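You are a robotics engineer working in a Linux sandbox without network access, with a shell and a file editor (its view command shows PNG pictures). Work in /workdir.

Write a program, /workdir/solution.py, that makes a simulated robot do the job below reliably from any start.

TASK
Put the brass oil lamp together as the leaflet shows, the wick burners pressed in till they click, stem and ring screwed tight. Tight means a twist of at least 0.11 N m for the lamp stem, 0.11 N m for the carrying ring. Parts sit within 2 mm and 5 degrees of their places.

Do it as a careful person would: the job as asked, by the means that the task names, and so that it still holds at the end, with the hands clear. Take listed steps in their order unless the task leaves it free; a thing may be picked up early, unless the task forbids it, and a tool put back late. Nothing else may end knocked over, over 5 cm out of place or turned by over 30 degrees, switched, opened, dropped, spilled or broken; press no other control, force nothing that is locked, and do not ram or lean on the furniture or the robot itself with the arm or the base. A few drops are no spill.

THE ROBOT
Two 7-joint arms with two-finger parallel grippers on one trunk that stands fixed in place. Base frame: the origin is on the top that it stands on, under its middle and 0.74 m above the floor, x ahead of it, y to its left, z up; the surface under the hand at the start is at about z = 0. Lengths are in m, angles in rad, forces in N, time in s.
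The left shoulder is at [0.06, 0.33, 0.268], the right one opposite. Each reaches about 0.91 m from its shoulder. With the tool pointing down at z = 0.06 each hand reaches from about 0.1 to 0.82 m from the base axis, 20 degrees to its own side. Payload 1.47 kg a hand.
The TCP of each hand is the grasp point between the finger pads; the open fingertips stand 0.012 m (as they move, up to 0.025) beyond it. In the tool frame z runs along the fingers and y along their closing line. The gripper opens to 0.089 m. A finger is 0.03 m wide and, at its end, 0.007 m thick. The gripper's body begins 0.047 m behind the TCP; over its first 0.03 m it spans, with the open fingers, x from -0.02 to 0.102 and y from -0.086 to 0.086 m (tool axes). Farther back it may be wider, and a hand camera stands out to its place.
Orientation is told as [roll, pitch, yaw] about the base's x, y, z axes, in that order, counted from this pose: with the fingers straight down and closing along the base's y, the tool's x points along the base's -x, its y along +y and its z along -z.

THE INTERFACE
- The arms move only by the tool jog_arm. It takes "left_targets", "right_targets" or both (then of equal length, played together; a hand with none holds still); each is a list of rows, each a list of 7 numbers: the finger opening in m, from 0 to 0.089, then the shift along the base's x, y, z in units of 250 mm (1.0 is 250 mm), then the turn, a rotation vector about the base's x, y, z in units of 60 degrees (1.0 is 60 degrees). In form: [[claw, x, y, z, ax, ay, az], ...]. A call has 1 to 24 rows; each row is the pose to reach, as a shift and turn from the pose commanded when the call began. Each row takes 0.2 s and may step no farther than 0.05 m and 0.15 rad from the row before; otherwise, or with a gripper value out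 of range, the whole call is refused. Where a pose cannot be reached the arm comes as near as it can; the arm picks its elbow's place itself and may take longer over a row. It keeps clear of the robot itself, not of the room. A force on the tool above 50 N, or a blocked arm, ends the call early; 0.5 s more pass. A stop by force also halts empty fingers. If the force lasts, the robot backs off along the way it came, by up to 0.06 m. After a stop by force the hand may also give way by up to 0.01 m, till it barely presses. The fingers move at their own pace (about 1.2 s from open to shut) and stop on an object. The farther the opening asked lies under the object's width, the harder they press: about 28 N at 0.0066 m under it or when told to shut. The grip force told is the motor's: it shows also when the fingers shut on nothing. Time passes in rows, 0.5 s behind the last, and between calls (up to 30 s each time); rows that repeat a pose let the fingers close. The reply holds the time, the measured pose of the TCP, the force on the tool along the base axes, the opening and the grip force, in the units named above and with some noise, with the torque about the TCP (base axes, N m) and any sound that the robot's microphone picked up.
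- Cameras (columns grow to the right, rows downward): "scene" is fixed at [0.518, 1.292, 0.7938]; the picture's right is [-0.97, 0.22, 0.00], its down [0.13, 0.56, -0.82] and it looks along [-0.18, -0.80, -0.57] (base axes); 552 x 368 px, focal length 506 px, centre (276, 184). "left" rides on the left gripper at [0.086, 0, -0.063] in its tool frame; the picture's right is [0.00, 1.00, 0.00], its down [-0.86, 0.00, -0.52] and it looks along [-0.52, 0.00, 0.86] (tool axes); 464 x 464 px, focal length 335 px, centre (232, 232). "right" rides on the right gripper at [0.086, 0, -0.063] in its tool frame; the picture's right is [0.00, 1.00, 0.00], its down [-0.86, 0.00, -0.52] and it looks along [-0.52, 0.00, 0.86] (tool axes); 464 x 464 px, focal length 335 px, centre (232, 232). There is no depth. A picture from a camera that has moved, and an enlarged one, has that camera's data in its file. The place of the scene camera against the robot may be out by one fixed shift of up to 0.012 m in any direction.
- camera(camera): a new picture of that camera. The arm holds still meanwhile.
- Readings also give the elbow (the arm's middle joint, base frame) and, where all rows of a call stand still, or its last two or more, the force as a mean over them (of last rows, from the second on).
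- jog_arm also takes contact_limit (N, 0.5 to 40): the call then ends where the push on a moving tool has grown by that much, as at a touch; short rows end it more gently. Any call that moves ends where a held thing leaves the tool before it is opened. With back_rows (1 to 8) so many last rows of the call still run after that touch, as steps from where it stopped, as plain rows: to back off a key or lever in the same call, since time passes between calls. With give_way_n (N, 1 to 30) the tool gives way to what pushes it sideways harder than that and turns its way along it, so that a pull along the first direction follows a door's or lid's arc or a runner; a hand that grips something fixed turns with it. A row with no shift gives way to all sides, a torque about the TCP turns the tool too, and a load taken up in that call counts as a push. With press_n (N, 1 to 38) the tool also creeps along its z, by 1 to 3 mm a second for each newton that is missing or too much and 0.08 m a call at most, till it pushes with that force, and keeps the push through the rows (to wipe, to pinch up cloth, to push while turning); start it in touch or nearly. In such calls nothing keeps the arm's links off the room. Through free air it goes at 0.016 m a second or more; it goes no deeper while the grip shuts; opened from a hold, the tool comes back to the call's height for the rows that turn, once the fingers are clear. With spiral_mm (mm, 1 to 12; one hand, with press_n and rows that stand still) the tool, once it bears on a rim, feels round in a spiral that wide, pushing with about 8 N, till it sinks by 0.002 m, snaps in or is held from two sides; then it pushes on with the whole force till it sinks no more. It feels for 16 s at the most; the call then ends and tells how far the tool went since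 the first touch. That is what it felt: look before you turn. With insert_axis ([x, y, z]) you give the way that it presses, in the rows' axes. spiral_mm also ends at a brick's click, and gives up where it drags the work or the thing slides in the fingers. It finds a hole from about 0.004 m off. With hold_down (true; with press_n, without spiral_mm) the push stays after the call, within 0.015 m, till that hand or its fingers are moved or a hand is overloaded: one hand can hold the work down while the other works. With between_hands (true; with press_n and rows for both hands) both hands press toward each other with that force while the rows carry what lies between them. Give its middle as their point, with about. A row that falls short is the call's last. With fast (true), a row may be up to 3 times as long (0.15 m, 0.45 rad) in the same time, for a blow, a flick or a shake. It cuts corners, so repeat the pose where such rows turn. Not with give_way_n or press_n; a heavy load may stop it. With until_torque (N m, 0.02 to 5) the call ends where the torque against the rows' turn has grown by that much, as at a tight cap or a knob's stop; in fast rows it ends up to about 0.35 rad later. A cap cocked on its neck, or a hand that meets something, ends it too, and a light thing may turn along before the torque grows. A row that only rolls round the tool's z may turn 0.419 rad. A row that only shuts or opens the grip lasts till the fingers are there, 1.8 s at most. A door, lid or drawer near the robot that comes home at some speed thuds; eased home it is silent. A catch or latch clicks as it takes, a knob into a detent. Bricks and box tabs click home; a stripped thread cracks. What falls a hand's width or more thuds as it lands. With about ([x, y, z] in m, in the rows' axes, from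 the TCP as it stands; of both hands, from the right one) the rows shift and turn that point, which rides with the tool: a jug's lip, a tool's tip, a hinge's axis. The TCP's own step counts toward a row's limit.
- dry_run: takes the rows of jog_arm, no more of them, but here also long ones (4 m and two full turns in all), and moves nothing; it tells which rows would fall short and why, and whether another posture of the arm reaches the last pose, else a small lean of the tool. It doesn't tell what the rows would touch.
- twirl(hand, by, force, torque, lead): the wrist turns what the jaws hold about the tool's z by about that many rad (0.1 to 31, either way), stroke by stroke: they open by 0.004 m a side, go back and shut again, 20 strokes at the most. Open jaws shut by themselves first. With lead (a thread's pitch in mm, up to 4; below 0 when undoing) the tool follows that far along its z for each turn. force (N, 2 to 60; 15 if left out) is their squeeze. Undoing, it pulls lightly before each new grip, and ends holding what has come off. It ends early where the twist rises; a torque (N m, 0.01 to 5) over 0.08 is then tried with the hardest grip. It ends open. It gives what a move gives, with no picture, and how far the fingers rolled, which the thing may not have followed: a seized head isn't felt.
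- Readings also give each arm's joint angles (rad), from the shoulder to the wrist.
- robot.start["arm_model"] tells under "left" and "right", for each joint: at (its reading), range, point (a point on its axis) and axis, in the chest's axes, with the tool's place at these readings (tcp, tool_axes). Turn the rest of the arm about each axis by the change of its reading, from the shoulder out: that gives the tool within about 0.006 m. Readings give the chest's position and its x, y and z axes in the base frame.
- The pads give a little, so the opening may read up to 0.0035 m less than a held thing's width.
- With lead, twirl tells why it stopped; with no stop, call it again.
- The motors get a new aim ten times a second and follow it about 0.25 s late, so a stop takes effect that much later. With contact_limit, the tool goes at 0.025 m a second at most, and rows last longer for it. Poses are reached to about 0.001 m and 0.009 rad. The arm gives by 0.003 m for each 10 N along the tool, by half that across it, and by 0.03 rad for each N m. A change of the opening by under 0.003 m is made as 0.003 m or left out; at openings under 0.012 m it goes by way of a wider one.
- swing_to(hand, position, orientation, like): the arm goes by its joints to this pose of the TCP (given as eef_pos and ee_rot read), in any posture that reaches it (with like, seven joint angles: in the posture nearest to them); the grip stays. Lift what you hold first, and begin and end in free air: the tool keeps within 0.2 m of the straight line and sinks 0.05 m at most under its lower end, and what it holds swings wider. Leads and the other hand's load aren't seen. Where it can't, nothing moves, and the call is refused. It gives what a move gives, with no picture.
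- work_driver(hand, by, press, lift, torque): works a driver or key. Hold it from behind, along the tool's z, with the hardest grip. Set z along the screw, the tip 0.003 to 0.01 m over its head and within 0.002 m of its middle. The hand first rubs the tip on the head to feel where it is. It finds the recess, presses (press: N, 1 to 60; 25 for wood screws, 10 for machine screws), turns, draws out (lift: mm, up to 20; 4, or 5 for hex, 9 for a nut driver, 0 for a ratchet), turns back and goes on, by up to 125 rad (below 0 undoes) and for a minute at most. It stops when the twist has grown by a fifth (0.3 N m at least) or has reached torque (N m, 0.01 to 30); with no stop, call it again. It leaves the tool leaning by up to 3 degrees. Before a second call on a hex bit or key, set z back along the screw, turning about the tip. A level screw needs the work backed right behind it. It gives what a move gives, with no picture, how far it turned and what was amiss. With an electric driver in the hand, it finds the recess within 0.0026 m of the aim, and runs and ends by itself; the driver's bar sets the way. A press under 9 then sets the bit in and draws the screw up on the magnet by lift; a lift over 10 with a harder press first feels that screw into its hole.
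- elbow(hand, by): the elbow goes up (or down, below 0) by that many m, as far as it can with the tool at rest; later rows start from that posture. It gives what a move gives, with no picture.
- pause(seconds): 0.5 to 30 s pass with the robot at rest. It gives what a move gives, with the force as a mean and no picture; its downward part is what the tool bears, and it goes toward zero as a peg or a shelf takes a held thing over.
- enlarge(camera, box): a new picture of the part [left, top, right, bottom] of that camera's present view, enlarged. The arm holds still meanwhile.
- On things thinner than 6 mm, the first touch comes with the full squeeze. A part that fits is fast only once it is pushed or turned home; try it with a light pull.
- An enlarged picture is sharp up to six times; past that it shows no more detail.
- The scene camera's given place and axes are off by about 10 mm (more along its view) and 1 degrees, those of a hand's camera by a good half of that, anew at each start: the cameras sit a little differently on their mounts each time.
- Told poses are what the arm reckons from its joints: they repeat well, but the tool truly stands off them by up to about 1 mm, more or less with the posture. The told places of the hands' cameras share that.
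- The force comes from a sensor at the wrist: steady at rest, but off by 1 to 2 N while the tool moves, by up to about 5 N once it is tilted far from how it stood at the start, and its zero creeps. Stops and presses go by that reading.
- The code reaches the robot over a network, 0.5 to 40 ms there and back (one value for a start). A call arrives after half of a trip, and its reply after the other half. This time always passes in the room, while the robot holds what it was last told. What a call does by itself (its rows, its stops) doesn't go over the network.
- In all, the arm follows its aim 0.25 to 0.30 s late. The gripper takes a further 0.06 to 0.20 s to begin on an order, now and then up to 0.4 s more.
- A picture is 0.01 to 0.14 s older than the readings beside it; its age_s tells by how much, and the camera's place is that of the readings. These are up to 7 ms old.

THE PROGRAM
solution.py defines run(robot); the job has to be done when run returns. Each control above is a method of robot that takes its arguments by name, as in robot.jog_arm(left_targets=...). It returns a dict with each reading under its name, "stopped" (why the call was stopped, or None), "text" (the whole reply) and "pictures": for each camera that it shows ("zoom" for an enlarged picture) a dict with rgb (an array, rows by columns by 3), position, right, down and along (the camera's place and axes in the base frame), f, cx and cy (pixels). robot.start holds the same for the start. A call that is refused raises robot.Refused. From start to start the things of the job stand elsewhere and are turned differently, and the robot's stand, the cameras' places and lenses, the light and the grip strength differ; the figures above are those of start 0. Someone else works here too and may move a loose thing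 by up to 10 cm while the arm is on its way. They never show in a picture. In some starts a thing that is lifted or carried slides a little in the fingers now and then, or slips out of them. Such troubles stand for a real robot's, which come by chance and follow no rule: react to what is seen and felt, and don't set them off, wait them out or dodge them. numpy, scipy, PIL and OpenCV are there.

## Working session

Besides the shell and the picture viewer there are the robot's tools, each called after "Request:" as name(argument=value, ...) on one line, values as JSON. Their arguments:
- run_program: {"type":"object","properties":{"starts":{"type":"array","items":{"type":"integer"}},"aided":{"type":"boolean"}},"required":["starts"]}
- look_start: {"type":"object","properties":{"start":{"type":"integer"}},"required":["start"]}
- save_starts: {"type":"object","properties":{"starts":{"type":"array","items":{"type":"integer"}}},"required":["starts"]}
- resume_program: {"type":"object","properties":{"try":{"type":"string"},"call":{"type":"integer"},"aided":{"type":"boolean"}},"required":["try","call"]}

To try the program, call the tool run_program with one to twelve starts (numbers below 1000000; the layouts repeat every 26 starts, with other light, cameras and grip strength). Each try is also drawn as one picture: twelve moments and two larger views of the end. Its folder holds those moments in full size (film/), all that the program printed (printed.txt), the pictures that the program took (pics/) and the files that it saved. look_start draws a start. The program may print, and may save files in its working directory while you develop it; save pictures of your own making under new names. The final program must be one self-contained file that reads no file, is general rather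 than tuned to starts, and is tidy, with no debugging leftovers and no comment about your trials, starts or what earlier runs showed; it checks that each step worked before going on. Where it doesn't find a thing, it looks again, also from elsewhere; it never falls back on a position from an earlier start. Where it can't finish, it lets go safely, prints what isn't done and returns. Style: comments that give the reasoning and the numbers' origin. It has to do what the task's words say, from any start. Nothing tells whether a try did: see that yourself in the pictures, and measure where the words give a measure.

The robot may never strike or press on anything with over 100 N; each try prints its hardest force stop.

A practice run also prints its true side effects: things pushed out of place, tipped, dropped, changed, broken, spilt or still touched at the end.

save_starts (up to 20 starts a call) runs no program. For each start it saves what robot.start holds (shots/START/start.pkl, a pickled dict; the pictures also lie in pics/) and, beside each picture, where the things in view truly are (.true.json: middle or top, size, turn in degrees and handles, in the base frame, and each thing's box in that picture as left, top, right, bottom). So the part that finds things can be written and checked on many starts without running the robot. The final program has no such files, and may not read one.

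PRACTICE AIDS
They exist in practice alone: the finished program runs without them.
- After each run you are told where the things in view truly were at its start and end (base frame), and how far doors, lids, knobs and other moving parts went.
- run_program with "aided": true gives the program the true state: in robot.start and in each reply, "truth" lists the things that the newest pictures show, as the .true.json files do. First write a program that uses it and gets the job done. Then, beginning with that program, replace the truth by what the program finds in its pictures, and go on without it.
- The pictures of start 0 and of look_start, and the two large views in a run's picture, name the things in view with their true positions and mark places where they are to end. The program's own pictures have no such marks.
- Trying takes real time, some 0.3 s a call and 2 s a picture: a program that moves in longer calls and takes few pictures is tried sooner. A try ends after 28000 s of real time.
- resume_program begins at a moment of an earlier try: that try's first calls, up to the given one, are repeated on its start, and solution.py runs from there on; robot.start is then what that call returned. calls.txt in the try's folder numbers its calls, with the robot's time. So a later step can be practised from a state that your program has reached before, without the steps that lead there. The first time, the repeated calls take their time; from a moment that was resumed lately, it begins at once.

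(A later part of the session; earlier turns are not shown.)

```bash
cd /workdir && cat src/90_job.py
```

```text
# ---------------------------------------------------------------- the job

# Heights over the table, from stacking the models: where each part's lower end belongs,
# the top of the foot's stud, and the stem's shoulder and threaded tip.
SEATS = {"stem": 0.040, "bead": 0.086, "font": 0.118, "lid": 0.162, "shield": 0.192, "ring": 0.234}
STUD, SHOULDER, TIP = 0.052, 0.234, 0.246
STANDOFF = 0.018        # a part is measured this far above what it goes on
PITCH = {"stem": 1.25 * MM, "ring": 1.0 * MM}       # M8 and M6
TIGHT = {"stem": 0.21, "ring": 0.28}                # N m: well over the 0.11 asked, as a reading may be 0.05 off
LAST_TURN = 48 * DEG    # the twist builds up over 30 degrees, and the pads may slip by 15 before they bite
HARDEST_PRESS = 42      # N: push fits take up to 35, and the arm stops itself at 50
ATTEMPTS = 10


def rolled(q):
    """The posture with the wrist turned every way."""
    return [np.r_[q[:6], a] for a in np.arange(-3, 3, 0.5)]


def lying(shape, up, spot):
    """The part on that spot with that side up, turned every way."""
    poses = [shifted(T, spot) for T in resting_poses(shape, [up])]
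    spins = YAWS if lean(poses[0]) < DEG else YAWS[::24 // (shape.fold or 2)]
    return [G for T in poses[::2 if len(poses) > 8 else 8] for G in spun(T, spins)]


def flute_grips(stem):
    """Slanted grips all round the stem's fluted part; the pads' lower corner stays 5 mm above the foot."""
    return [frame(R, stem[:3, 3] + 0.02 * EZ - R @ (0.004, 0, 0.014)) for R in (tool_axes(yaw, -39 * DEG) for yaw in YAWS)]


def plate_grips(shield):
    """Grips all along the upper rim of the shield's plate, reaching 10 mm over it."""
    return [shield @ frame(R, (0, 0.03, 0.025) - (0.037 + 0.008 * abs(R[0, 2])) * R[:, 2])
            for R in (tool_axes(yaw, pitch) for yaw, pitch in grid((0, 180), range(-75, 90, 15)) * DEG)]


def upright_tools(part, height, opening, yaws=YAWS):
    """Upright tools on the part's axis, with the fingertips at that height of the part."""
    return [frame(tool_axes(heading(part[:3, 0]) + yaw), part[:3, 3] + (height + fingertip(opening)) * EZ) for yaw in yaws]


class Job:
    def __init__(self, robot):
        readings = dict(robot.start)
        self.world = World([np.add(readings["arm_model"][hand]["point"][0], readings["chest position"]) * (1, 1, 0)
                            for hand in HANDS])
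        self.arms = left, right = [Arm(robot, hand, readings, self.world) for hand in HANDS]
        left.other, right.other = right, left
        self.scout = Scout(self.world, self.arms)
        self.built = self.scout.built
        self.taken_from = None         # where the part in the hand lay

    # -- where parts go

    def on_axis(self, height):
        return np.r_[self.world.poses["foot"][:2, 3], height]

    def round_axis(self, angle):
        """A turn about the stem, in four stages."""
        return [turned(np.eye(4), a * EZ, self.on_axis(0)) for a in np.linspace(0, angle, 5)[1:]]

    def turn_round_axis(self, arm, angle, **options):
        about = (self.on_axis(0) - arm.pose[:3, 3]) * (1, 1, 0)
        arm.jog(turn=angle * EZ, turn_step=1.5 * DEG, about=about.tolist(), **options)

    def mouths(self, name):
        """The piece of the lamp that takes the part, and the points where the two can first meet."""
        if KIT[name] is not BURNER:
            return ("foot", [self.on_axis(STUD)]) if name == "stem" else ("stem", [self.on_axis(TIP)])
        taken = [self.world.poses[n][:3, 3] for n in self.built if KIT[n] is BURNER]
        return "font", [cup for cup in apply(self.world.poses["font"], CUPS) if all(norm(cup - t) > 0.03 for t in taken)]

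    def depth(self, name):
        """How far the part goes beyond that point."""
        return SHANK if KIT[name] is BURNER else (STUD if name == "stem" else TIP) - SEATS[name]

    def goals(self, name):
        """The leaflet shows the shield's plate midway between two spouts; other parts may face any way."""
        yaws = heading(self.world.poses["font"][:3, 0]) + YAWS[::8] if name == "shield" else YAWS
        return [frame(rot(EZ * yaw), mouth - self.depth(name) * EZ) for mouth in self.mouths(name)[1] for yaw in yaws]

    # -- taking parts up

    def stagings(self, name, pose):
        """For each of a few free spots of the table, the part lying there turned every way: much as it
        does at this pose, or in a handier way."""
        shape = KIT[name]
        return (lying(shape, up, spot) for spot in free_spots(self.world, name) for up in shape.rests[:shape.rest_of(pose) + 1])

    def plan_taking(self, name):
        """The best plan that takes the part to the lamp, or to a better place on the table if the two
        moves are much easier than the one.  Gives the plan, and whether it leads to the lamp."""
        shape, pose, grips = KIT[name], self.world.poses[name], Grips(self.arms, self.world, name)
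        to_lamp = self.goals(name), self.depth(name) + 2 * STANDOFF
        direct = grips.plan(pose, *to_lamp)
        best = (direct.cost - 1.5 if direct else np.inf, direct)
        for poses in self.stagings(name, pose):
            while poses and best[0] > 3.5:
                plan = grips.plan(pose, poses, HOVER)
                if not plan or plan.cost > best[0]:
                    break
                onward = grips.plan(squared_up(shape, plan.goal), *to_lamp)
                if onward:
                    best = min(best, (max(plan.cost, onward.cost), plan), key=lambda b: b[0])
                poses = [T for T in poses if norm((T - plan.goal)[:3, 2]) > 0.8]       # try another heading
        if not best[1]:
            best = min([best, *self.plans_turning_over(grips, pose)], key=lambda b: b[0])
        rough = best[0] > 5.5 and self.plan_pinching(name)
        if rough and rough.cost + 1.5 < best[0]:
            return rough, False
        return best[1], best[1] is direct

    def plans_turning_over(self, grips, pose):
        """(cost, plan) for a part that fell on its head: ways to the handiest rest that a hand can bring it to.
        It may be set down on an edge, and rocks the last of the way by itself."""
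        shape, plans = grips.shape, []
        for rest in shape.rests[:shape.rest_of(pose)]:
            for spot, tilt in itertools.product(free_spots(self.world, grips.name), (0, 20 * DEG, 40 * DEG)):
                up = rot(tilt * unit(least_turn(rest, pose[2, :3]))) @ rest
                plan = grips.plan(pose, lying(shape, up, spot), HOVER)
                plans += [(plan.cost + tilt, plan)] if plan else []
            if any(cost < 5.5 for cost, _ in plans):
                break
        return plans

    def plan_pinching(self, name):
        """For a part in a tight corner: any pinch that takes it to a free spot, just as it lies."""
        grips, pose = Grips(self.arms, self.world, name, rough=True), self.world.poses[name]
        plans = [grips.plan(pose, lying(KIT[name], pose[2, :3], spot), HOVER) for spot in free_spots(self.world, name)]
        return min(filter(None, plans), key=lambda plan: plan.cost, default=None)

    def fetch(self, name):
        """Takes the part in a grip that suits the lamp, if need be by way of a better place on the table."""
        for _ in range(4):
            self.scout.locate(name)
            plan, direct = self.plan_taking(name)
            if not plan:
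                break
            arm = self.pick(name, plan)
            if direct:
                return arm
            self.put_down(arm, [plan.goal])
        raise Trouble(f"there is no way to take the {KIT[name].name}")

    def plan_aside(self, name):
        grips, pose = Grips(self.arms, self.world, name), self.world.poses[name]
        return next(filter(None, (grips.plan(pose, poses, HOVER) for poses in self.stagings(name, pose))), None)

    def clear_of_lamp(self, name):
        """Moves the part away if it would be hard to get at once the font overhangs it."""
        world = self.world
        self.empty_hands()
        if name not in world.poses or norm((world.poses[name] - world.poses["foot"])[:2, 3]) > 0.19:
            return
        lamp = [apply(frame(rot(EZ * yaw), self.on_axis(SEATS[part] + lift)), KIT[part].sparse)
                for part, lift in (("stem", 0), ("font", 0), ("font", 0.022)) for yaw in YAWS[:8:2]]
        furniture, world.furniture = world.furniture, np.vstack([world.furniture] + lamp)
        later = self.plan_aside(name)
        world.furniture = furniture
        if not later or later.cost > 3:
            self.scout.locate(name)
            now = self.plan_aside(name)
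            if now and (not later or now.cost < later.cost - 0.7):
                self.put_down(self.pick(name, now), [now.goal])

    def pick(self, name, plan):
        arm, hold, shape, pose = plan.arm, plan.hold, KIT[name], self.world.poses[name]
        arm.grip(hold.width + PLAY)
        arm.travel(plan.postures)
        tool, low, high = way_out(self.world, pose @ inv(plan.grip))
        aside, up = (low - tool)[:3, 3], (high - low)[:3, 3] / HOVER
        arm.move(shifted(low, 0.8 * HOVER * up))
        # A last look, as the part may have been moved while the arm was on its way.
        picture = snap(arm, apply(pose, shape.sparse))
        stiffness = freedom((20, 20, 0.05), (0.02, 0.02, 0.02 if lean(pose) < 45 * DEG and not shape.fold else 20))
        fit = refine([Fit(shape.pieces, pose, stiffness, self.world.pieces([name]))], [picture], anchor=picture)
        if fit.support and (fit.quality < 0.55 or gap(fit.pose, pose)[0] > 5 * MM):
            raise Trouble(f"the {shape.name} is no longer where it was")
        tool = fit.pose @ inv(plan.grip)
        arm.move(shifted(tool, aside + 0.035 * up), contact_limit=6)
        arm.check_way(shifted(tool, aside), tool)
        free = arm.force()
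        blocked = arm.lower(tool[2, 3] + 6 * MM, 4, up=up) > 2 * MM
        if aside.any() and not blocked:
            for shift in (aside, 0):
                arm.move(shifted(tool, shift + 2 * MM * up), step=4 * MM, contact_limit=4)
        if blocked or arm.lower(tool[2, 3], 4, 1.5 * MM, up) > 3 * MM:
            raise Trouble(f"the fingers met something on their way to the {shape.name}")
        if arm.force()[2] - free[2] > 1:
            arm.jog(1.2 * MM * EZ)
        arm.grip(hold.least - 10 * MM)
        if not hold.least - 4 * MM < arm.width < hold.width + 2 * MM:
            raise Trouble(f"the fingers closed to {arm.width / MM:.0f} mm on the {shape.name}")
        grip = shifted(plan.grip, (tool[:3, 3] - arm.pose[:3, 3]) @ tool[:3, :3] * (1, 0, 1))
        arm.load = Load(name, grip, np.clip(arm.width + MM, hold.least, hold.width))
        self.taken_from = self.world.poses.pop(name)
        if aside.any():
            arm.jog(aside + 2 * MM * EZ, contact_limit=6)
        arm.jog(0.02 * up, contact_limit=15)
        arm.withdraw()
        self.check_load(arm)
        return arm

    def check_load(self, arm):
        if not arm.holding:
            raise Trouble(f"the {KIT[arm.load.name].name} slipped out of the fingers")

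    def carry(self, arm, goals, rise):
        """Brings the load above the goal that the arm can lower it to best, and gives that goal."""
        _, grip, width = arm.load
        _, i, postures = best_way([arm], self.world, [goal @ inv(grip) for goal in goals], rise, width + LET_GO, (), width)
        arm.travel(postures)
        self.check_load(arm)
        return goals[i]

    def let_go(self, arm):
        name, grip, width = arm.load
        self.world.poses[name], arm.load = arm.pose @ grip, None
        arm.grip(width + LET_GO)
        arm.withdraw()

    def put_down(self, arm, goals):
        height = (self.carry(arm, goals, HOVER) @ inv(arm.load.grip))[2, 3]
        if arm.lower(height + 6 * MM, 4) < 2 * MM:
            arm.lower(height - 1.5 * MM, 2.5, 1.2 * MM)
        self.let_go(arm)

    # -- bringing parts to the lamp

    def line_up(self, name):
        """Ends with the part upright in a hand, a little over the point where it meets the lamp.
        Gives the arm, and the tool's pose in which the two meet."""
        arm = next((a for a in self.arms if a.load), None) or self.fetch(name)
        depth, goal = self.depth(name), None
        for _ in range(4):
            if goal is None:
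                goal = self.carry(arm, self.goals(name), depth + 2 * STANDOFF)
            arm.move(shifted(goal @ inv(arm.load.grip), (depth + STANDOFF) * EZ), contact_limit=6)
            part = self.measure_load(arm)
            mouth = min(self.mouths(name)[1], key=lambda m: norm(m - part[:3, 3]))
            goal = frame(rot(least_turn(part[:3, 2], EZ)) @ part[:3, :3], mouth - depth * EZ)
            if name == "shield":
                goal = min(self.goals(name), key=lambda g: gap(g, part)[1])
            tool = goal @ inv(arm.load.grip)
            off, askew = norm((part - goal)[:2, 3]), gap(part, goal)[1]
            if off > 0.02 or askew > 8 * DEG or not way_is_free(self.world, way_up(tool, depth), hand_boxes(arm.width)):
                goal = None
            elif off < 6 * MM and askew < 3 * DEG:
                arm.make_room(arm.postures_along(way_up(tool, depth)[::-1]))
                arm.move(shifted(tool, (depth + STANDOFF / 2) * EZ), contact_limit=4)
                arm.check_way(tool)
                return arm, shifted(tool, depth * EZ)
        raise Trouble(f"the {KIT[name].name} could not be lined up")

    def measure_load(self, arm):
        """A part in the fingers can shift along the pads and pivot between them, but hardly otherwise."""
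        name, tool = arm.load.name, arm.pose
        part, closing = tool @ arm.load.grip, tool[:3, 1]
        guesses = [shifted(turned(part, closing * angle * DEG, apply(tool, 0.018 * EZ)), -sunk * MM * EZ)
                   for angle in (0, -12, 12, -25, 25, -40, 40) for sunk in (0, 7)]
        across = unit(np.cross(closing, part[:3, 2]))
        stiffness = freedom(8, (5 if name == "font" else 0.3, 15, 5), np.c_[across, closing, np.cross(across, closing)])
        target, mouths = self.mouths(name)
        part = self.scout.measure(arm, name, guesses, stiffness, target, min(mouths, key=lambda m: norm(m - part[:3, 3])))
        arm.load = arm.load._replace(grip=inv(tool) @ part)
        return part

    def inspect(self, name, arm=None):
        """Measures a part that was let go on the lamp; gives how far it stands above its seat."""
        pose = self.world.poses[name]
        target, mouths = self.mouths(name)
        mouth = min(mouths, key=lambda m: norm(m - pose[:3, 3]))
        point = mouth if target != "stem" else self.on_axis(min(pose[2, 3] + KIT[name].height + 0.02, TIP))
        if "lid" in self.built:        # too little is left to see of the stem
            target, point = "lid", self.on_axis(SEATS["shield"])
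        guesses = spun(pose, YAWS[:24 // KIT[name].fold] if KIT[name].fold else [0])
        pose = self.world.poses[name] = self.scout.measure(arm, name, guesses, ANYHOW, target, point)
        mouth = min(self.mouths(name)[1], key=lambda m: norm(m - pose[:3, 3]))
        if norm((pose[:3, 3] - mouth)[:2]) > 2 * MM or lean(pose) > 8 * DEG:
            raise Misplaced(f"the {KIT[name].name} is not on its place")
        if name != "font":
            self.world.poses[name] = frame(rot(EZ * heading(pose[:3, 0])), np.r_[mouth[:2], pose[2, 3]])
        return pose[2, 3] - SEATS.get(name, mouth[2] - SHANK)

    def is_down(self, name):
        """A height from pictures may be 1.5 mm off, while a part that hangs on an edge or on the start of
        its thread stands at least 4 mm too high.  Before that is believed, it is seen from elsewhere."""
        for _ in range(3):
            with suppress(Misplaced):
                if self.inspect(name) < 2 * MM:
                    return True
            for arm in self.arms:
                arm.shun()
        return False

    def enter(self, name, least, most):
        """Lowers the part into or over its mate, by between least and most.  Where it bears on an edge
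        instead, it is lifted off and tried again all round, within the arm's error.
        Gives the arm, and the tool's height at which the two met."""
        arm, meeting = self.line_up(name)
        height, first = 2 * MM, arm.dice.uniform(0, np.pi / 2)
        for aside in [0, 0] + [0.8 * MM * level(first + yaw) for yaw in YAWS[::6]]:
            arm.zero_in(shifted(meeting, aside + height * EZ))
            left = arm.lower(meeting[2, 3] - most, 3, MM)
            self.check_load(arm)
            if left < most - least:
                return arm, meeting[2, 3]
            height = left - most + 2.5 * MM
        raise Trouble(f"the {KIT[name].name} did not go in")

    def is_started(self, name):
        """Whether an earlier attempt left the part on the lamp, or it fell into place."""
        pose = self.world.poses.get(name)
        if pose is None or min(norm((pose[:3, 3] - mouth)[:2]) for mouth in self.mouths(name)[1]) > 5 * MM:
            return False
        with suppress(Misplaced):
            self.inspect(name)
            return True
        return False

    def reach_for(self, name, tools, opening, shut_to=None, stroke=()):
        """Brings an empty hand down to a part on the lamp; tools gives the poses to choose from,
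        for the part's pose.  Gives the arm."""
        arm, i, postures = best_way(self.arms, self.world, tools(self.world.poses[name]), 0.05,
                                    opening, [name], shut_to, stroke)
        arm.grip(opening)
        arm.travel(postures)
        arm.at_work = True
        self.inspect(name, arm)
        tool = min(tools(self.world.poses[name]), key=lambda T: gap(T, arm.pose)[1])
        arm.make_room(postures)
        arm.zero_in(shifted(tool, 0.025 * EZ))
        arm.check_way(tool)
        if arm.lower(tool[2, 3], 4, 3 * MM) > 2 * MM:
            raise Trouble(f"the fingers met something on their way to the {KIT[name].name}")
        return arm

    # -- the steps

    def thread_on(self, name):
        """Bead, font, lid and shield are guided down the stem till they rest on what is below."""
        if self.is_started(name) and self.is_down(name):
            return
        arm, meeting = self.enter(name, TIP - SHOULDER + 4 * MM, TIP - SHOULDER + 6 * MM)
        seated = meeting - self.depth(name)
        if arm.lower(seated + 4 * MM, 8) > 2 * MM:
            raise Trouble(f"the {KIT[name].name} jammed on the stem")
        arm.lower(seated - 2 * MM, 2.5, 0.8 * MM)
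        self.let_go(arm)
        if not self.is_down(name):
            raise Trouble(f"the {KIT[name].name} does not sit right")

    def set_shield(self, name):
        if len(self.scout.free_arms) == 2:
            self.inspect("font")       # for the way its spouts point
        self.thread_on(name)
        self.aim_shield()

    def shield_error(self):
        """The turn that would bring its plate midway between two spouts, by the last measurements."""
        return wrap(heading(self.world.poses["font"][:3, 0]) - heading(self.world.poses["shield"][:3, 0]), 120 * DEG)

    def aim_shield(self):
        """Turns it on the stem, by its plate, if two measurements agree that it is off."""
        if abs(self.shield_error()) > 2.5 * DEG:
            self.inspect("font")
            self.inspect("shield")
        if abs(self.shield_error()) > 2.5 * DEG:
            stroke = self.round_axis(self.shield_error())
            arm = self.reach_for("shield", plate_grips, 0.014, 0.003, stroke)
            arm.grip(0)
            self.turn_round_axis(arm, self.shield_error(), contact_limit=4)
            self.world.poses["shield"] = self.round_axis(self.shield_error())[-1] @ self.world.poses["shield"]
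            arm.grip(0.014)
            arm.withdraw()
            self.inspect("shield")
        if abs(self.shield_error()) > 3.5 * DEG:
            raise Trouble("the light shield faces the wrong way")

    def press_in(self, name):
        """A burner drops into its cup but for the last millimetre.  Then the shut fingertips push on its top
        till it clicks.  The arm sags sideways as the push grows, so each step also yields that way."""
        if not self.is_started(name):
            self.let_go(self.enter(name, SHANK - 4 * MM, SHANK)[0])
        arm = self.reach_for(name, lambda burner: upright_tools(burner, BURNER.height + 4 * MM, 0), 0)
        free, clicks = arm.force(), arm.clicks
        arm.lower(arm.pose[2, 3] - 8 * MM, 2, 0.8 * MM)
        touch, push, way = arm.pose, np.zeros(3), np.zeros(3)
        while arm.clicks == clicks and push[2] < HARDEST_PRESS and gap(arm.pose, touch)[0] < 6 * MM and norm(way) < 0.05:
            step = 0.2 * MM * push * (1, 1, 0) - 1.5 * MM * EZ        # some 2 N more
            arm.jog(step, rest=2)
            push, way = arm.reading("mean force") - free, way + step
        arm.jog(-way, step=3 * MM)
        arm.jog(0.02 * EZ)
        arm.grip(0.02)
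        arm.withdraw()
        # One that stays silent under the hardest push, and stands flush, had clicked before.
        if not ((arm.clicks > clicks or push[2] >= HARDEST_PRESS) and self.is_down(name)):
            raise Trouble("the wick burner has not clicked home")

    def run_down(self, name, height, speed):
        """Sets the stem or ring on its thread, takes it from above with the fingertips at that height,
        and turns it by half turns till it stiffens.  Gives the arm, its open fingers round the part."""
        if not self.is_started(name):
            self.let_go(self.enter(name, 4.5 * MM, 10 * MM)[0])
        yaws = YAWS[::12] if name == "ring" else YAWS
        arm = self.reach_for(name, lambda part: upright_tools(part, height, 0.008, yaws), 0.03, 0.008)
        arm.make_room(rolled(arm.q))
        clockwise = -np.sign(arm.kin.jacobian(arm.kin.links(arm.q))[0, 5, 6])
        for _ in range(12):            # either thread is four turns long
            stroke = np.pi / 2 - clockwise * arm.q[6]
            if stroke > 0:
                arm.grip(0)
                if abs(arm.width - 0.008) > 3 * MM:
                    raise Trouble(f"the fingers closed to {arm.width / MM:.0f} mm on the {KIT[name].name}")
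                if arm.jog(-PITCH[name] * stroke / (2 * np.pi) * EZ, -stroke * EZ, turn_step=speed, until_torque=0.08)["stopped"]:
                    break
            arm.grip(0.056 if name == "ring" else 0.02)       # wide enough to pass round the ring's loop
            arm.jog(turn=np.pi * EZ, turn_step=0.4)
        arm.grip(0.02)
        return arm

    def tighten(self, arm, name):
        """Grips and turns in small steps till the twist stands at TIGHT.  The hand presses down with
        some 5 N meanwhile, so that the foot does not turn on the table.  Tells whether it got there."""
        axis = self.on_axis(0)
        free = arm.twist(axis)
        arm.grip(0)
        arm.jog(-2 * MM * EZ)
        turned_by, twist = 0, 0
        while turned_by < LAST_TURN and twist < TIGHT[name]:
            step = (3 if twist < 0.12 else 1.5) * DEG
            self.turn_round_axis(arm, -step)
            turned_by, twist = turned_by + step, arm.twist(axis) - free
        arm.grip(arm.width + PLAY)
        arm.withdraw()
        return twist >= TIGHT[name]

    def screw_in_stem(self, name):
        """The pads slip on the thin rod at 0.1 N m, so the last twist is given on the fluted part.
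        If no hand gets there, it is left to the ring, whose twist goes through the stem's thread too."""
        self.run_down(name, 0.168, 0.3).withdraw()
        if not self.is_down(name):
            raise Trouble("the lamp stem is not screwed down")
        for _ in range(3):
            with suppress(NoWay):
                if self.tighten(self.reach_for(name, flute_grips, 0.04, 0.025, self.round_axis(-LAST_TURN)), name):
                    return
                raise Trouble("the lamp stem is not tight")
            self.free_hands()

    def screw_on_ring(self, name):
        if not self.tighten(self.run_down(name, 0.042, 0.1), name):
            raise Trouble("the carrying ring is not tight")
        if not self.is_down(name):
            raise Trouble("the carrying ring is not screwed down")

    def check_shield(self, name):
        """The stem may have taken it or the font along while the ring was tightened."""
        self.inspect("font")
        self.inspect(name)
        self.aim_shield()

    # -- the whole job

    def set_aside(self, arm):
        """Puts the load on a free spot of the table, else back where it lay."""
        for goals in [*self.stagings(arm.load.name, self.taken_from), [self.taken_from]]:
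            with suppress(NoWay):
                return self.put_down(arm, goals)

    def free_hands(self):
        """After trouble: notes a lost part, lets go of anything that is not carried, and backs off."""
        for arm in self.arms:
            if arm.load and not arm.holding:
                (name, grip, _), arm.load = arm.load, None
                self.scout.last_seen[name] = place = apply(arm.pose, grip[:3, 3])
                seat = min(self.goals(name), key=lambda goal: gap(goal, arm.pose @ grip))
                if norm((seat[:3, 3] - place)[:2]) < 0.02:
                    self.world.poses[name] = seat
            if not arm.load and arm.reading("finger_force") > 5:
                arm.grip(arm.width + PLAY)
            arm.shun()
            arm.withdraw()

    def empty_hands(self):
        for arm in self.arms:
            if arm.load:
                self.set_aside(arm)

    def persist(self, name, step, attempts=ATTEMPTS):
        """Tries a step till it works.  After every third failure, the table is looked over afresh."""
        trouble = None
        for arm in self.arms:
            arm.aim, arm.shunned = None, []
        for attempt in range(attempts):
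            try:
                if trouble:
                    self.free_hands()
                    if isinstance(trouble, LampLost) or attempt % 3 == 0:
                        self.scout.locate_lamp()
                    if attempt % 3 == 0:
                        self.start_afresh(name)
                return step(name)
            except (Trouble, ValueError) as error:       # a fit to pictures that show nothing may have no solution
                trouble = error
                print(f"{name}: {trouble}")
        raise trouble

    def start_afresh(self, name):
        for other in KIT:
            if other != name and other not in self.built:
                with suppress(Trouble):
                    self.scout.locate(other)
        self.empty_hands()

    def steps(self):
        return [("stem", self.screw_in_stem), ("bead", self.thread_on), ("font", self.thread_on),
                ("burner 1", self.press_in), ("burner 2", self.press_in), ("burner 3", self.press_in),
                ("lid", self.thread_on), ("shield", self.set_shield), ("ring", self.screw_on_ring)]

    def mount(self, name, step):
        self.persist(name, step)
        self.built.append(name)
        if name in SEATS:              # known better from the parts' sizes than from pictures
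            self.world.poses[name][2, 3] = SEATS[name]

    def assemble(self):
        self.scout.survey()
        for name in [n for n in self.world.poses if n not in ("foot", "stem")]:
            try:
                self.persist(name, self.clear_of_lamp, 3)
            except Trouble:
                self.free_hands()
                self.empty_hands()
        for name, step in self.steps():
            self.mount(name, step)
        self.persist("shield", self.check_shield, 3)

    def stand_clear(self):
        self.free_hands()
        self.empty_hands()
        for arm in self.arms:
            if arm.parkings:
                with suppress(NoWay):
                    arm.go(arm.parkings[0][0])


def run(robot):
    job = Job(robot)
    try:
        job.assemble()
        print("The lamp is assembled.")
    except (Trouble, ValueError) as trouble:
        print(f"Stopped, because {trouble}.  Not mounted: {', '.join(n for n in KIT if n not in job.built) or 'nothing'}.")
    with suppress(Trouble):
        job.stand_clear()
```

```bash
cd /workdir && cat src/50_motion.py
```

```text
# ---------------------------------------------------------------- moving an arm

OPEN = 0.089
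TRAVEL_GAP = 0.015
LOW_PARTS = 0.05        # hands travel above this height, in case a part has been moved under their way

JOINT_WEIGHTS = (1, 1, 0.8, 0.8, 0.4, 0.4, 0.15)      # roughly how far each joint moves the hand

Load = namedtuple("Load", "name grip width")       # a part in the hand; grip is its pose in the tool frame


class NoWay(Trouble):
    """No route was found, or a move was refused; the arm stands in free air."""


class Arm:
    def __init__(self, robot, hand, readings, world):
        self.robot, self.hand, self.readings, self.world = robot, hand, readings, world
        self.kin = Kinematics(robot.start["arm_model"][hand], np.array(robot.start["chest position"]))
        self.other = None
        self.asked = OPEN              # the opening last asked for
        self.load = None
        self.clicks = 0                # heard during this arm's moves
        self.at_work = False           # it stands at the lamp, and must not be sent away
        self.parkings = []             # (posture, its balls) for standing out of the other arm's way
        self.aim, self.shunned, self.trail = None, [], []
        self.dice = np.random.default_rng(0)
        first = robot.start["pictures"][hand]
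        self.camera = inv(self.pose) @ frame(np.c_[first["right"], first["down"], first["along"]], first["position"])
        self.f, self.size = first["f"], len(first["rgb"])
        self.mount = np.zeros(6)       # correction of the camera's told place and axes
        self.white = np.ones(3, np.float32)      # gains that take out the camera's colour cast

    # -- readings

    def call(self, control, **arguments):
        try:
            reply = getattr(self.robot, control)(**arguments)
        except self.robot.Refused as why:
            raise NoWay(f"the {self.hand} arm refused {control}: {why}") from None
        self.readings.update(reply)
        self.clicks += any(word in str(reply.get("heard")) for word in ("click", "snap"))
        return reply

    def reading(self, name):
        return np.array(self.readings[f"{self.hand}_{name}"])

    @property
    def q(self):
        return self.reading("joint angles")

    @property
    def pose(self):
        R = Rotation.from_euler("xyz", self.reading("ee_rot")).as_matrix() @ tool_axes(0)
        return frame(R, self.reading("eef_pos"))

    @property
    def width(self):
        return float(self.reading("grip_width"))

    def force(self):
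        self.call("pause", seconds=0.5)
        return self.reading("mean force")

    def twist(self, point):
        """The torque on the tool about the vertical through a point."""
        force = self.force()
        return (self.reading("moment") + np.cross(self.pose[:3, 3] - point, force))[2]

    # -- clearance

    def with_load(self, balls):
        if self.load:
            points = apply(self.load.grip, thinned(KIT[self.load.name].sparse, 0.016))
            balls = np.vstack([balls, np.c_[points, np.full(len(points), 0.012)]])
        return balls

    def body(self, q=None):
        """All the balls of this arm in one posture."""
        links = self.kin.links(self.q if q is None else q)
        hand = riding(links[:, 7:] @ self.kin.tool, self.with_load(hand_balls(self.width)))
        return np.vstack([self.kin.balls(links)[0], hand[0]])

    def clearance(self, q, working=False, opening=None, planning=False):
        """Least gap of each posture to anything.  A working gripper's gap to things on the table
        is left to hand_gap.  In planning, the other arm is taken to make way if it can."""
        world, links, link = self.world, self.kin.links(q), ARM_BALLS[:, 0]
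        arm, T = self.kin.balls(links), links[:, 7] @ self.kin.tool
        opening = self.width if opening is None else opening
        hand, guard = riding(T[:, None], self.with_load(hand_balls(opening))), riding(T[:, None], guard_balls(opening))

        def from_link(first):
            return np.concatenate([arm[:, link >= first], hand], 1)

        def gaps_to(balls):
            return np.minimum(ball_gaps(from_link(2), balls), ball_gaps(guard, balls) + TRAVEL_GAP)

        others = [b for _, b in self.other.parkings] if planning and self.other.can_make_way else [self.other.body()]
        gaps = [np.max([gaps_to(balls) for balls in others], 0),
                ball_gaps(from_link(2), POST),
                ball_gaps(guard, world.columns) + 0.012,
                ball_gaps(guard, arm[:, (link == 1) | (link == 2)]) + 0.02,
                ball_gaps(from_link(5), arm[:, link <= 2]) + 0.008,       # the balls are about that much too large
                ball_gaps(hand, arm[:, (link == 3) | (link == 4)]) + 0.008,
                # swing_to takes some other posture if the elbow would end more than 0.03 m under the TCP,
                # and will not point the tool upward.
                self.kin.elbow(links)[:, 2] + 0.03 - T[:, 2, 3],
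                0.25 * (0.3 - T[:, 2, 2])]
        if working:
            gaps += [world.distance(arm[:, link >= 1]), world.wall_distance(hand)]
        else:
            gaps += [world.distance(from_link(1)), (hand[..., 2] - hand[..., 3]).min(1) - LOW_PARTS]
        return np.min(gaps, 0)

    def shun(self):
        """Makes the posture last aimed at dearer, so that a retry goes about it differently."""
        self.shunned += [] if self.aim is None else [self.aim]
        self.aim = None

    def distaste(self, q):
        """It is highest for the same posture, and still high for the same pose of the tool."""
        if not self.shunned:
            return 0
        tools = self.kin.tool_pose(q).reshape(q.shape[:-1] + (16,))
        return sum(np.exp(-(norm((q - p) * JOINT_WEIGHTS) / 0.25) ** 2)
                   + np.exp(-(norm(tools - self.kin.tool_pose(p).ravel()) / 0.12) ** 2) for p in self.shunned)

    # -- travel by the joints

    def waypoint(self, start, goal, n):
        """A posture to try in round n: somewhere above the straight way, or drawn in as when parked,
        or one that the arm came by."""
        if n % 5 == 4 and n // 5 < len(self.trail):
            return self.trail[-1 - n // 5]
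        middle = start + self.dice.random() * (goal - start) + [0, -0.2, 0, -0.2, 0, 0, 0]
        q = self.dice.normal(middle, min(0.2 + n / 50, 1.2) * self.dice.uniform(0.4, 1))
        if n > 20 and n % 5 < 2:
            q[[1, 3, 4, 5]] = self.dice.normal([-0.7 * np.cos(q[2]), 2.1, 0, 1.7], 0.25)
        return np.clip(q, self.kin.low + 0.1, self.kin.high - 0.1)

    def over_table(self, q):
        return on_plan(self.world.top, self.kin.tool_pose(q)[:, :3, 3]) > 0

    def route(self, goal, room=TRAVEL_GAP, rounds=600, over_table=False):
        """Postures to pass on a clear way to the goal: two trees are grown toward each other.
        A load is kept over the table if that can be done."""
        start = self.q
        if self.load and not over_table and self.over_table([start, goal]).all():
            with suppress(NoWay):
                return self.route(goal, room, rounds // 2, True)
        ends = self.clearance(np.array([start, goal]))

        def advance(a, b):
            """The postures from a toward b as far as they are clear, and whether that is all the way."""
            q = np.linspace(a, b, int(np.abs(b - a).max() / 0.04) + 2)
            # An end that stands close to something may be left and reached, with a growing gap.
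            need = np.minimum(*(g - 0.003 + 0.03 * norm(q - e) for g, e in zip(ends, (start, goal))))
            for first in range(0, len(q), 16):
                clear = self.clearance(q[first:first + 16]) >= need[first:first + 16].clip(None, room)
                if over_table:
                    clear &= self.over_table(q[first:first + 16])
                if not clear.all():
                    return q[:first + clear.argmin()], False
            return q, True

        def shortened(path):
            last = next((i for i in range(len(path) - 1, 1, -1) if advance(path[0], path[i])[1]), 1)
            return [path[last]] + (shortened(path[last:]) if last < len(path) - 1 else [])

        if advance(start, goal)[1]:
            return [goal]
        trees = [[start]], [[goal]]
        for n in range(rounds):
            target = self.waypoint(start, goal, n)
            for tree in trees[::1 if n % 2 else -1]:
                path = min(tree, key=lambda p: norm((p[-1] - target) * JOINT_WEIGHTS) + 0.1 * len(p))
                q, arrived = advance(path[-1], target)
                q = q if arrived else q[:-4]
                if len(q) < 3 or self.kin.strain(q[-1:])[0] > 1.2:
                    break
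                target = q[-1]
                tree.append(path + [target])
            else:
                if arrived:
                    return shortened(trees[0][-1] + trees[1][-1][-2::-1])
        raise NoWay(f"no clear way for the {self.hand} arm")

    def swing(self, goal, depth=0):
        """One straight stretch in joint space, cut up where swing_to would not take it whole."""
        start = self.q
        way = self.kin.tool_pose(np.linspace(start, goal, 15))
        p = way[:, :3, 3]
        if depth > 2 or (norm(p - np.linspace(p[0], p[-1], 15)).max() < 0.15 and p[:, 2].min() > p[[0, -1], 2].min() - 0.03):
            angles = roll_pitch_yaw(way[-1, :3, :3] @ tool_axes(0))
            try:
                reply = self.call("swing_to", hand=self.hand, position=p[-1].tolist(),
                                  orientation=angles.tolist(), like=goal.tolist())
            except NoWay:
                if depth > 4 or np.abs(goal - start).max() < 0.12:
                    raise
            else:
                if reply["stopped"]:
                    raise Trouble(f"the {self.hand} arm was stopped: {reply['stopped']}")
                if norm(self.body() - self.body(goal)).max() > 0.05:
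                    raise NoWay(f"the {self.hand} arm took another posture")
                return
        self.swing((start + goal) / 2, depth + 1)
        self.swing(goal, depth + 1)

    def go(self, goal):
        """If the robot will not take a route, one with more room is tried from where it got to."""
        if np.abs(goal - self.q).max() < 0.01:
            return
        if self.clearance(goal, working=True)[0] > 0.004:
            for room in (TRAVEL_GAP, 2 * TRAVEL_GAP):
                route = self.route(goal, room)
                with suppress(NoWay):
                    for q in route:
                        self.trail.append(self.q)
                        self.swing(q)
                    return
        raise NoWay(f"the {self.hand} arm cannot go there")

    def choose_parkings(self):
        """Drawn in and turned to its own side as far as the wall allows.  The shoulder bulges over
        things that lie near the base, so there is one posture for each way that it may point."""
        side = np.sign(self.kin.shoulder[1])
        choices = grid(np.radians([125, 90, 55, 10, -25, -45]), np.radians([0, 90, 180, 270]), [0.14, 0.06])
        q, owner = self.kin.postures([frame(tool_axes(side * out + yaw), self.kin.shoulder + 0.26 * level(side * out) + up * EZ)
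                                      for out, yaw, up in choices], self.q)
        room, strain = self.clearance(q), self.kin.strain(q)
        costs = strain + np.maximum(0, 0.05 - room) / 0.01 + np.abs(choices[owner] - (1.4, 0, 0.14)) @ (1, 0, 5) + 0.1 * np.abs(q[:, 6])
        tried = []
        for i in np.argsort(costs):
            if room[i] > 0.025 and strain[i] < 1 and all(abs(wrap(q[i, 0] - p[0])) > 0.9 for p, _ in self.parkings) \
                    and all(norm(q[i, :3] - p[:3]) > 0.8 for p in tried):
                tried.append(q[i])
                with suppress(NoWay):
                    self.route(q[i], rounds=80)
                    self.parkings.append((q[i], self.body(q[i])))

    @property
    def can_make_way(self):
        return bool(self.parkings) and not self.load and not self.at_work

    def make_room(self, postures, ample=False):
        """Has the other arm go to a near parking place, if it is in the way of any of these postures."""
        needed, other = np.vstack([self.body(q) for q in postures]), self.other

        def room(balls):
            return min(ball_gaps(needed, balls), 0.25 if ample else 0.08)

        present = room(other.body())
        if other.can_make_way and (ample or present < 0.04):
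            for q, balls in sorted(other.parkings, key=lambda p: 0.003 * norm(p[0] - other.q) - room(p[1])):
                with suppress(NoWay):
                    return other.go(q) if room(balls) > present else None
            raise NoWay(f"the {other.hand} arm cannot make way")

    def travel(self, postures):
        """Goes to the last of the postures, once there is room for all of them."""
        self.aim = postures[-1]
        self.make_room(postures)
        try:
            self.go(postures[-1])
        except NoWay:
            self.make_room([*postures, *np.linspace(self.q, postures[-1], 5)], ample=True)
            self.go(postures[-1])

    def postures_along(self, poses):
        return self.follow(self.q[None], [T[None] for T in poses])[0][0]

    def follow(self, q, poses):
        """The postures that the tool's straight way through the poses leads to from each of q."""
        steps, good = [q], np.ones(len(q), bool)
        for goals in poses:
            q, arrived = self.kin.solve(goals, q, 8)
            good &= arrived & (np.abs(q - steps[-1]).max(1) < 1.0)
            steps.append(q)
        return np.stack(steps, 1), good

    def best_postures(self, ways, opening):
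        """For each way (equally long lists of tool poses): its cost, and its postures; the cost is
        infinite where the arm cannot go that way."""
        ways = np.array(ways)
        costs, best = np.full(len(ways), np.inf), np.zeros(ways.shape[:2] + (7,))
        q, owner = self.kin.postures(ways[:, 0], self.q)
        if len(q):
            q, good = self.follow(q, ways[owner, 1:].swapaxes(0, 1))
            flat = q.reshape(-1, 7)
            room = self.clearance(flat, True, opening, planning=True).reshape(len(q), -1).min(1)
            strain = self.kin.strain(flat).reshape(len(q), -1).max(1)
            cost = (strain ** 2 + strain ** 6 + (np.maximum(0, 0.045 - room) / 0.028) ** 3
                    + 0.08 * norm((q[:, -1] - self.q) * JOINT_WEIGHTS) + self.kin.oddness(q[:, 0]) + self.distaste(q[:, -1]))
            for i in np.flatnonzero(good & (room > 0.008) & (strain < 1.2)):
                if cost[i] < costs[owner[i]]:
                    costs[owner[i]], best[owner[i]] = cost[i], q[i]
        return costs, best

    # -- straight moves of the tool

    def way_to(self, goal):
        here = self.pose
        return goal[:3, 3] - here[:3, 3], rotvec(goal[:3, :3] @ here[:3, :3].T)

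    def rows(self, stages):
        return {f"{self.hand}_targets": [[self.asked, *(shift / 0.25).tolist(), *(turn / (60 * DEG)).tolist()]
                                         for shift, turn in stages]}

    def jog(self, shift=(0, 0, 0), turn=(0, 0, 0), step=0.02, turn_step=0.12, rest=0, **options):
        """Shift and turn from the present aim, in even rows; rest adds rows that stand still."""
        shift, turn = np.array(shift, float), np.array(turn, float)
        count = max(1, int(np.ceil(max(norm(shift) / step, norm(turn) / turn_step))))
        done = 0
        while True:
            n = min(count - done, 24 - rest)
            shares = np.r_[1:n + 1, [n] * rest] / count
            reply = self.call("jog_arm", **self.rows((s * shift, s * turn) for s in shares), **options)
            done += n
            if reply["stopped"] or done == count:
                return reply

    def move(self, goal, **options):
        """Straight to a pose in free air."""
        for _ in range(2):
            reply = self.jog(*self.way_to(goal), **options)
            if reply["stopped"]:
                raise Trouble(f"the {self.hand} arm was stopped: {reply['stopped']}")
            distance, angle = gap(self.pose, goal)
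            if distance < 2.5 * MM and angle < 1.2 * DEG:
                return
        raise Trouble(f"the {self.hand} arm fell short by {distance / MM:.0f} mm")

    def check_way(self, *poses):
        """Asks the robot beforehand, since it would swerve from a straight way to keep clear of itself."""
        ends = [np.zeros((2, 3))] + [self.way_to(T) for T in poses]
        stages = [stage for a, b in zip(ends, ends[1:]) for stage in np.linspace(a, b, 5)[1:]]
        if "fall short" in self.robot.dry_run(**self.rows(stages))["text"]:
            raise NoWay(f"the {self.hand} arm cannot go straight there")

    def zero_in(self, goal):
        """Nearer than move gets it.  A joint that reverses jumps by up to a millimetre, so the
        sideways error is taken out by halves."""
        self.move(goal, contact_limit=4)
        for _ in range(4):
            error = (goal - self.pose)[:3, 3] * (1, 1, 0)
            if norm(error) > 0.35 * MM:
                self.jog(error / 2)

    def lower(self, height, limit, step=5 * MM, up=EZ):
        """Straight down to a height, or till the push has grown by limit; gives the way that is left."""
        self.jog((height - self.pose[2, 3]) * up, step=step, contact_limit=limit)
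        return self.pose[2, 3] - height

    def grip(self, opening):
        self.asked = float(np.clip(opening, 0, OPEN))
        self.jog(rest=1)

    @property
    def holding(self):
        """The pads give by up to 3.5 mm."""
        return bool(self.load) and self.width > self.load.width - min(7 * MM, 0.7 * self.load.width)

    def withdraw(self):
        """Straight out from among things, till the arm is free to swing: upward with a load,
        else along the fingers or upward, whichever leaves more room."""
        self.at_work = False
        here, boxes = self.pose, hand_boxes(self.width)
        points = self.world.points(apply(here, 0.015 * EZ))
        lengths = np.arange(0, 0.23, 0.01)
        best = (-np.inf, None)
        for way in [EZ] if self.load else [-here[:3, 2], unit(EZ - here[:3, 2]), EZ]:
            q = self.postures_along([shifted(here, way * d) for d in lengths[1:]])
            room = self.clearance(q)
            possible = np.minimum.accumulate((self.clearance(q, True) > min(0.004, room[0])) & (self.kin.slack(q) > 0.02))
            merit = np.where(possible, np.minimum(room, 0.022), -1) - 0.01 * lengths
            length = lengths[merit.argmax()]
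            tightest = min(hand_gap(shifted(here, way * d), boxes, points) for d in np.arange(0.004, length + 0.005, 0.004))
            best = max(best, (merit.max() + 10 * min(tightest, 3 * MM), way * length), key=lambda b: b[0])
        if norm(best[1]):
            self.jog(best[1], step=0.012)
```

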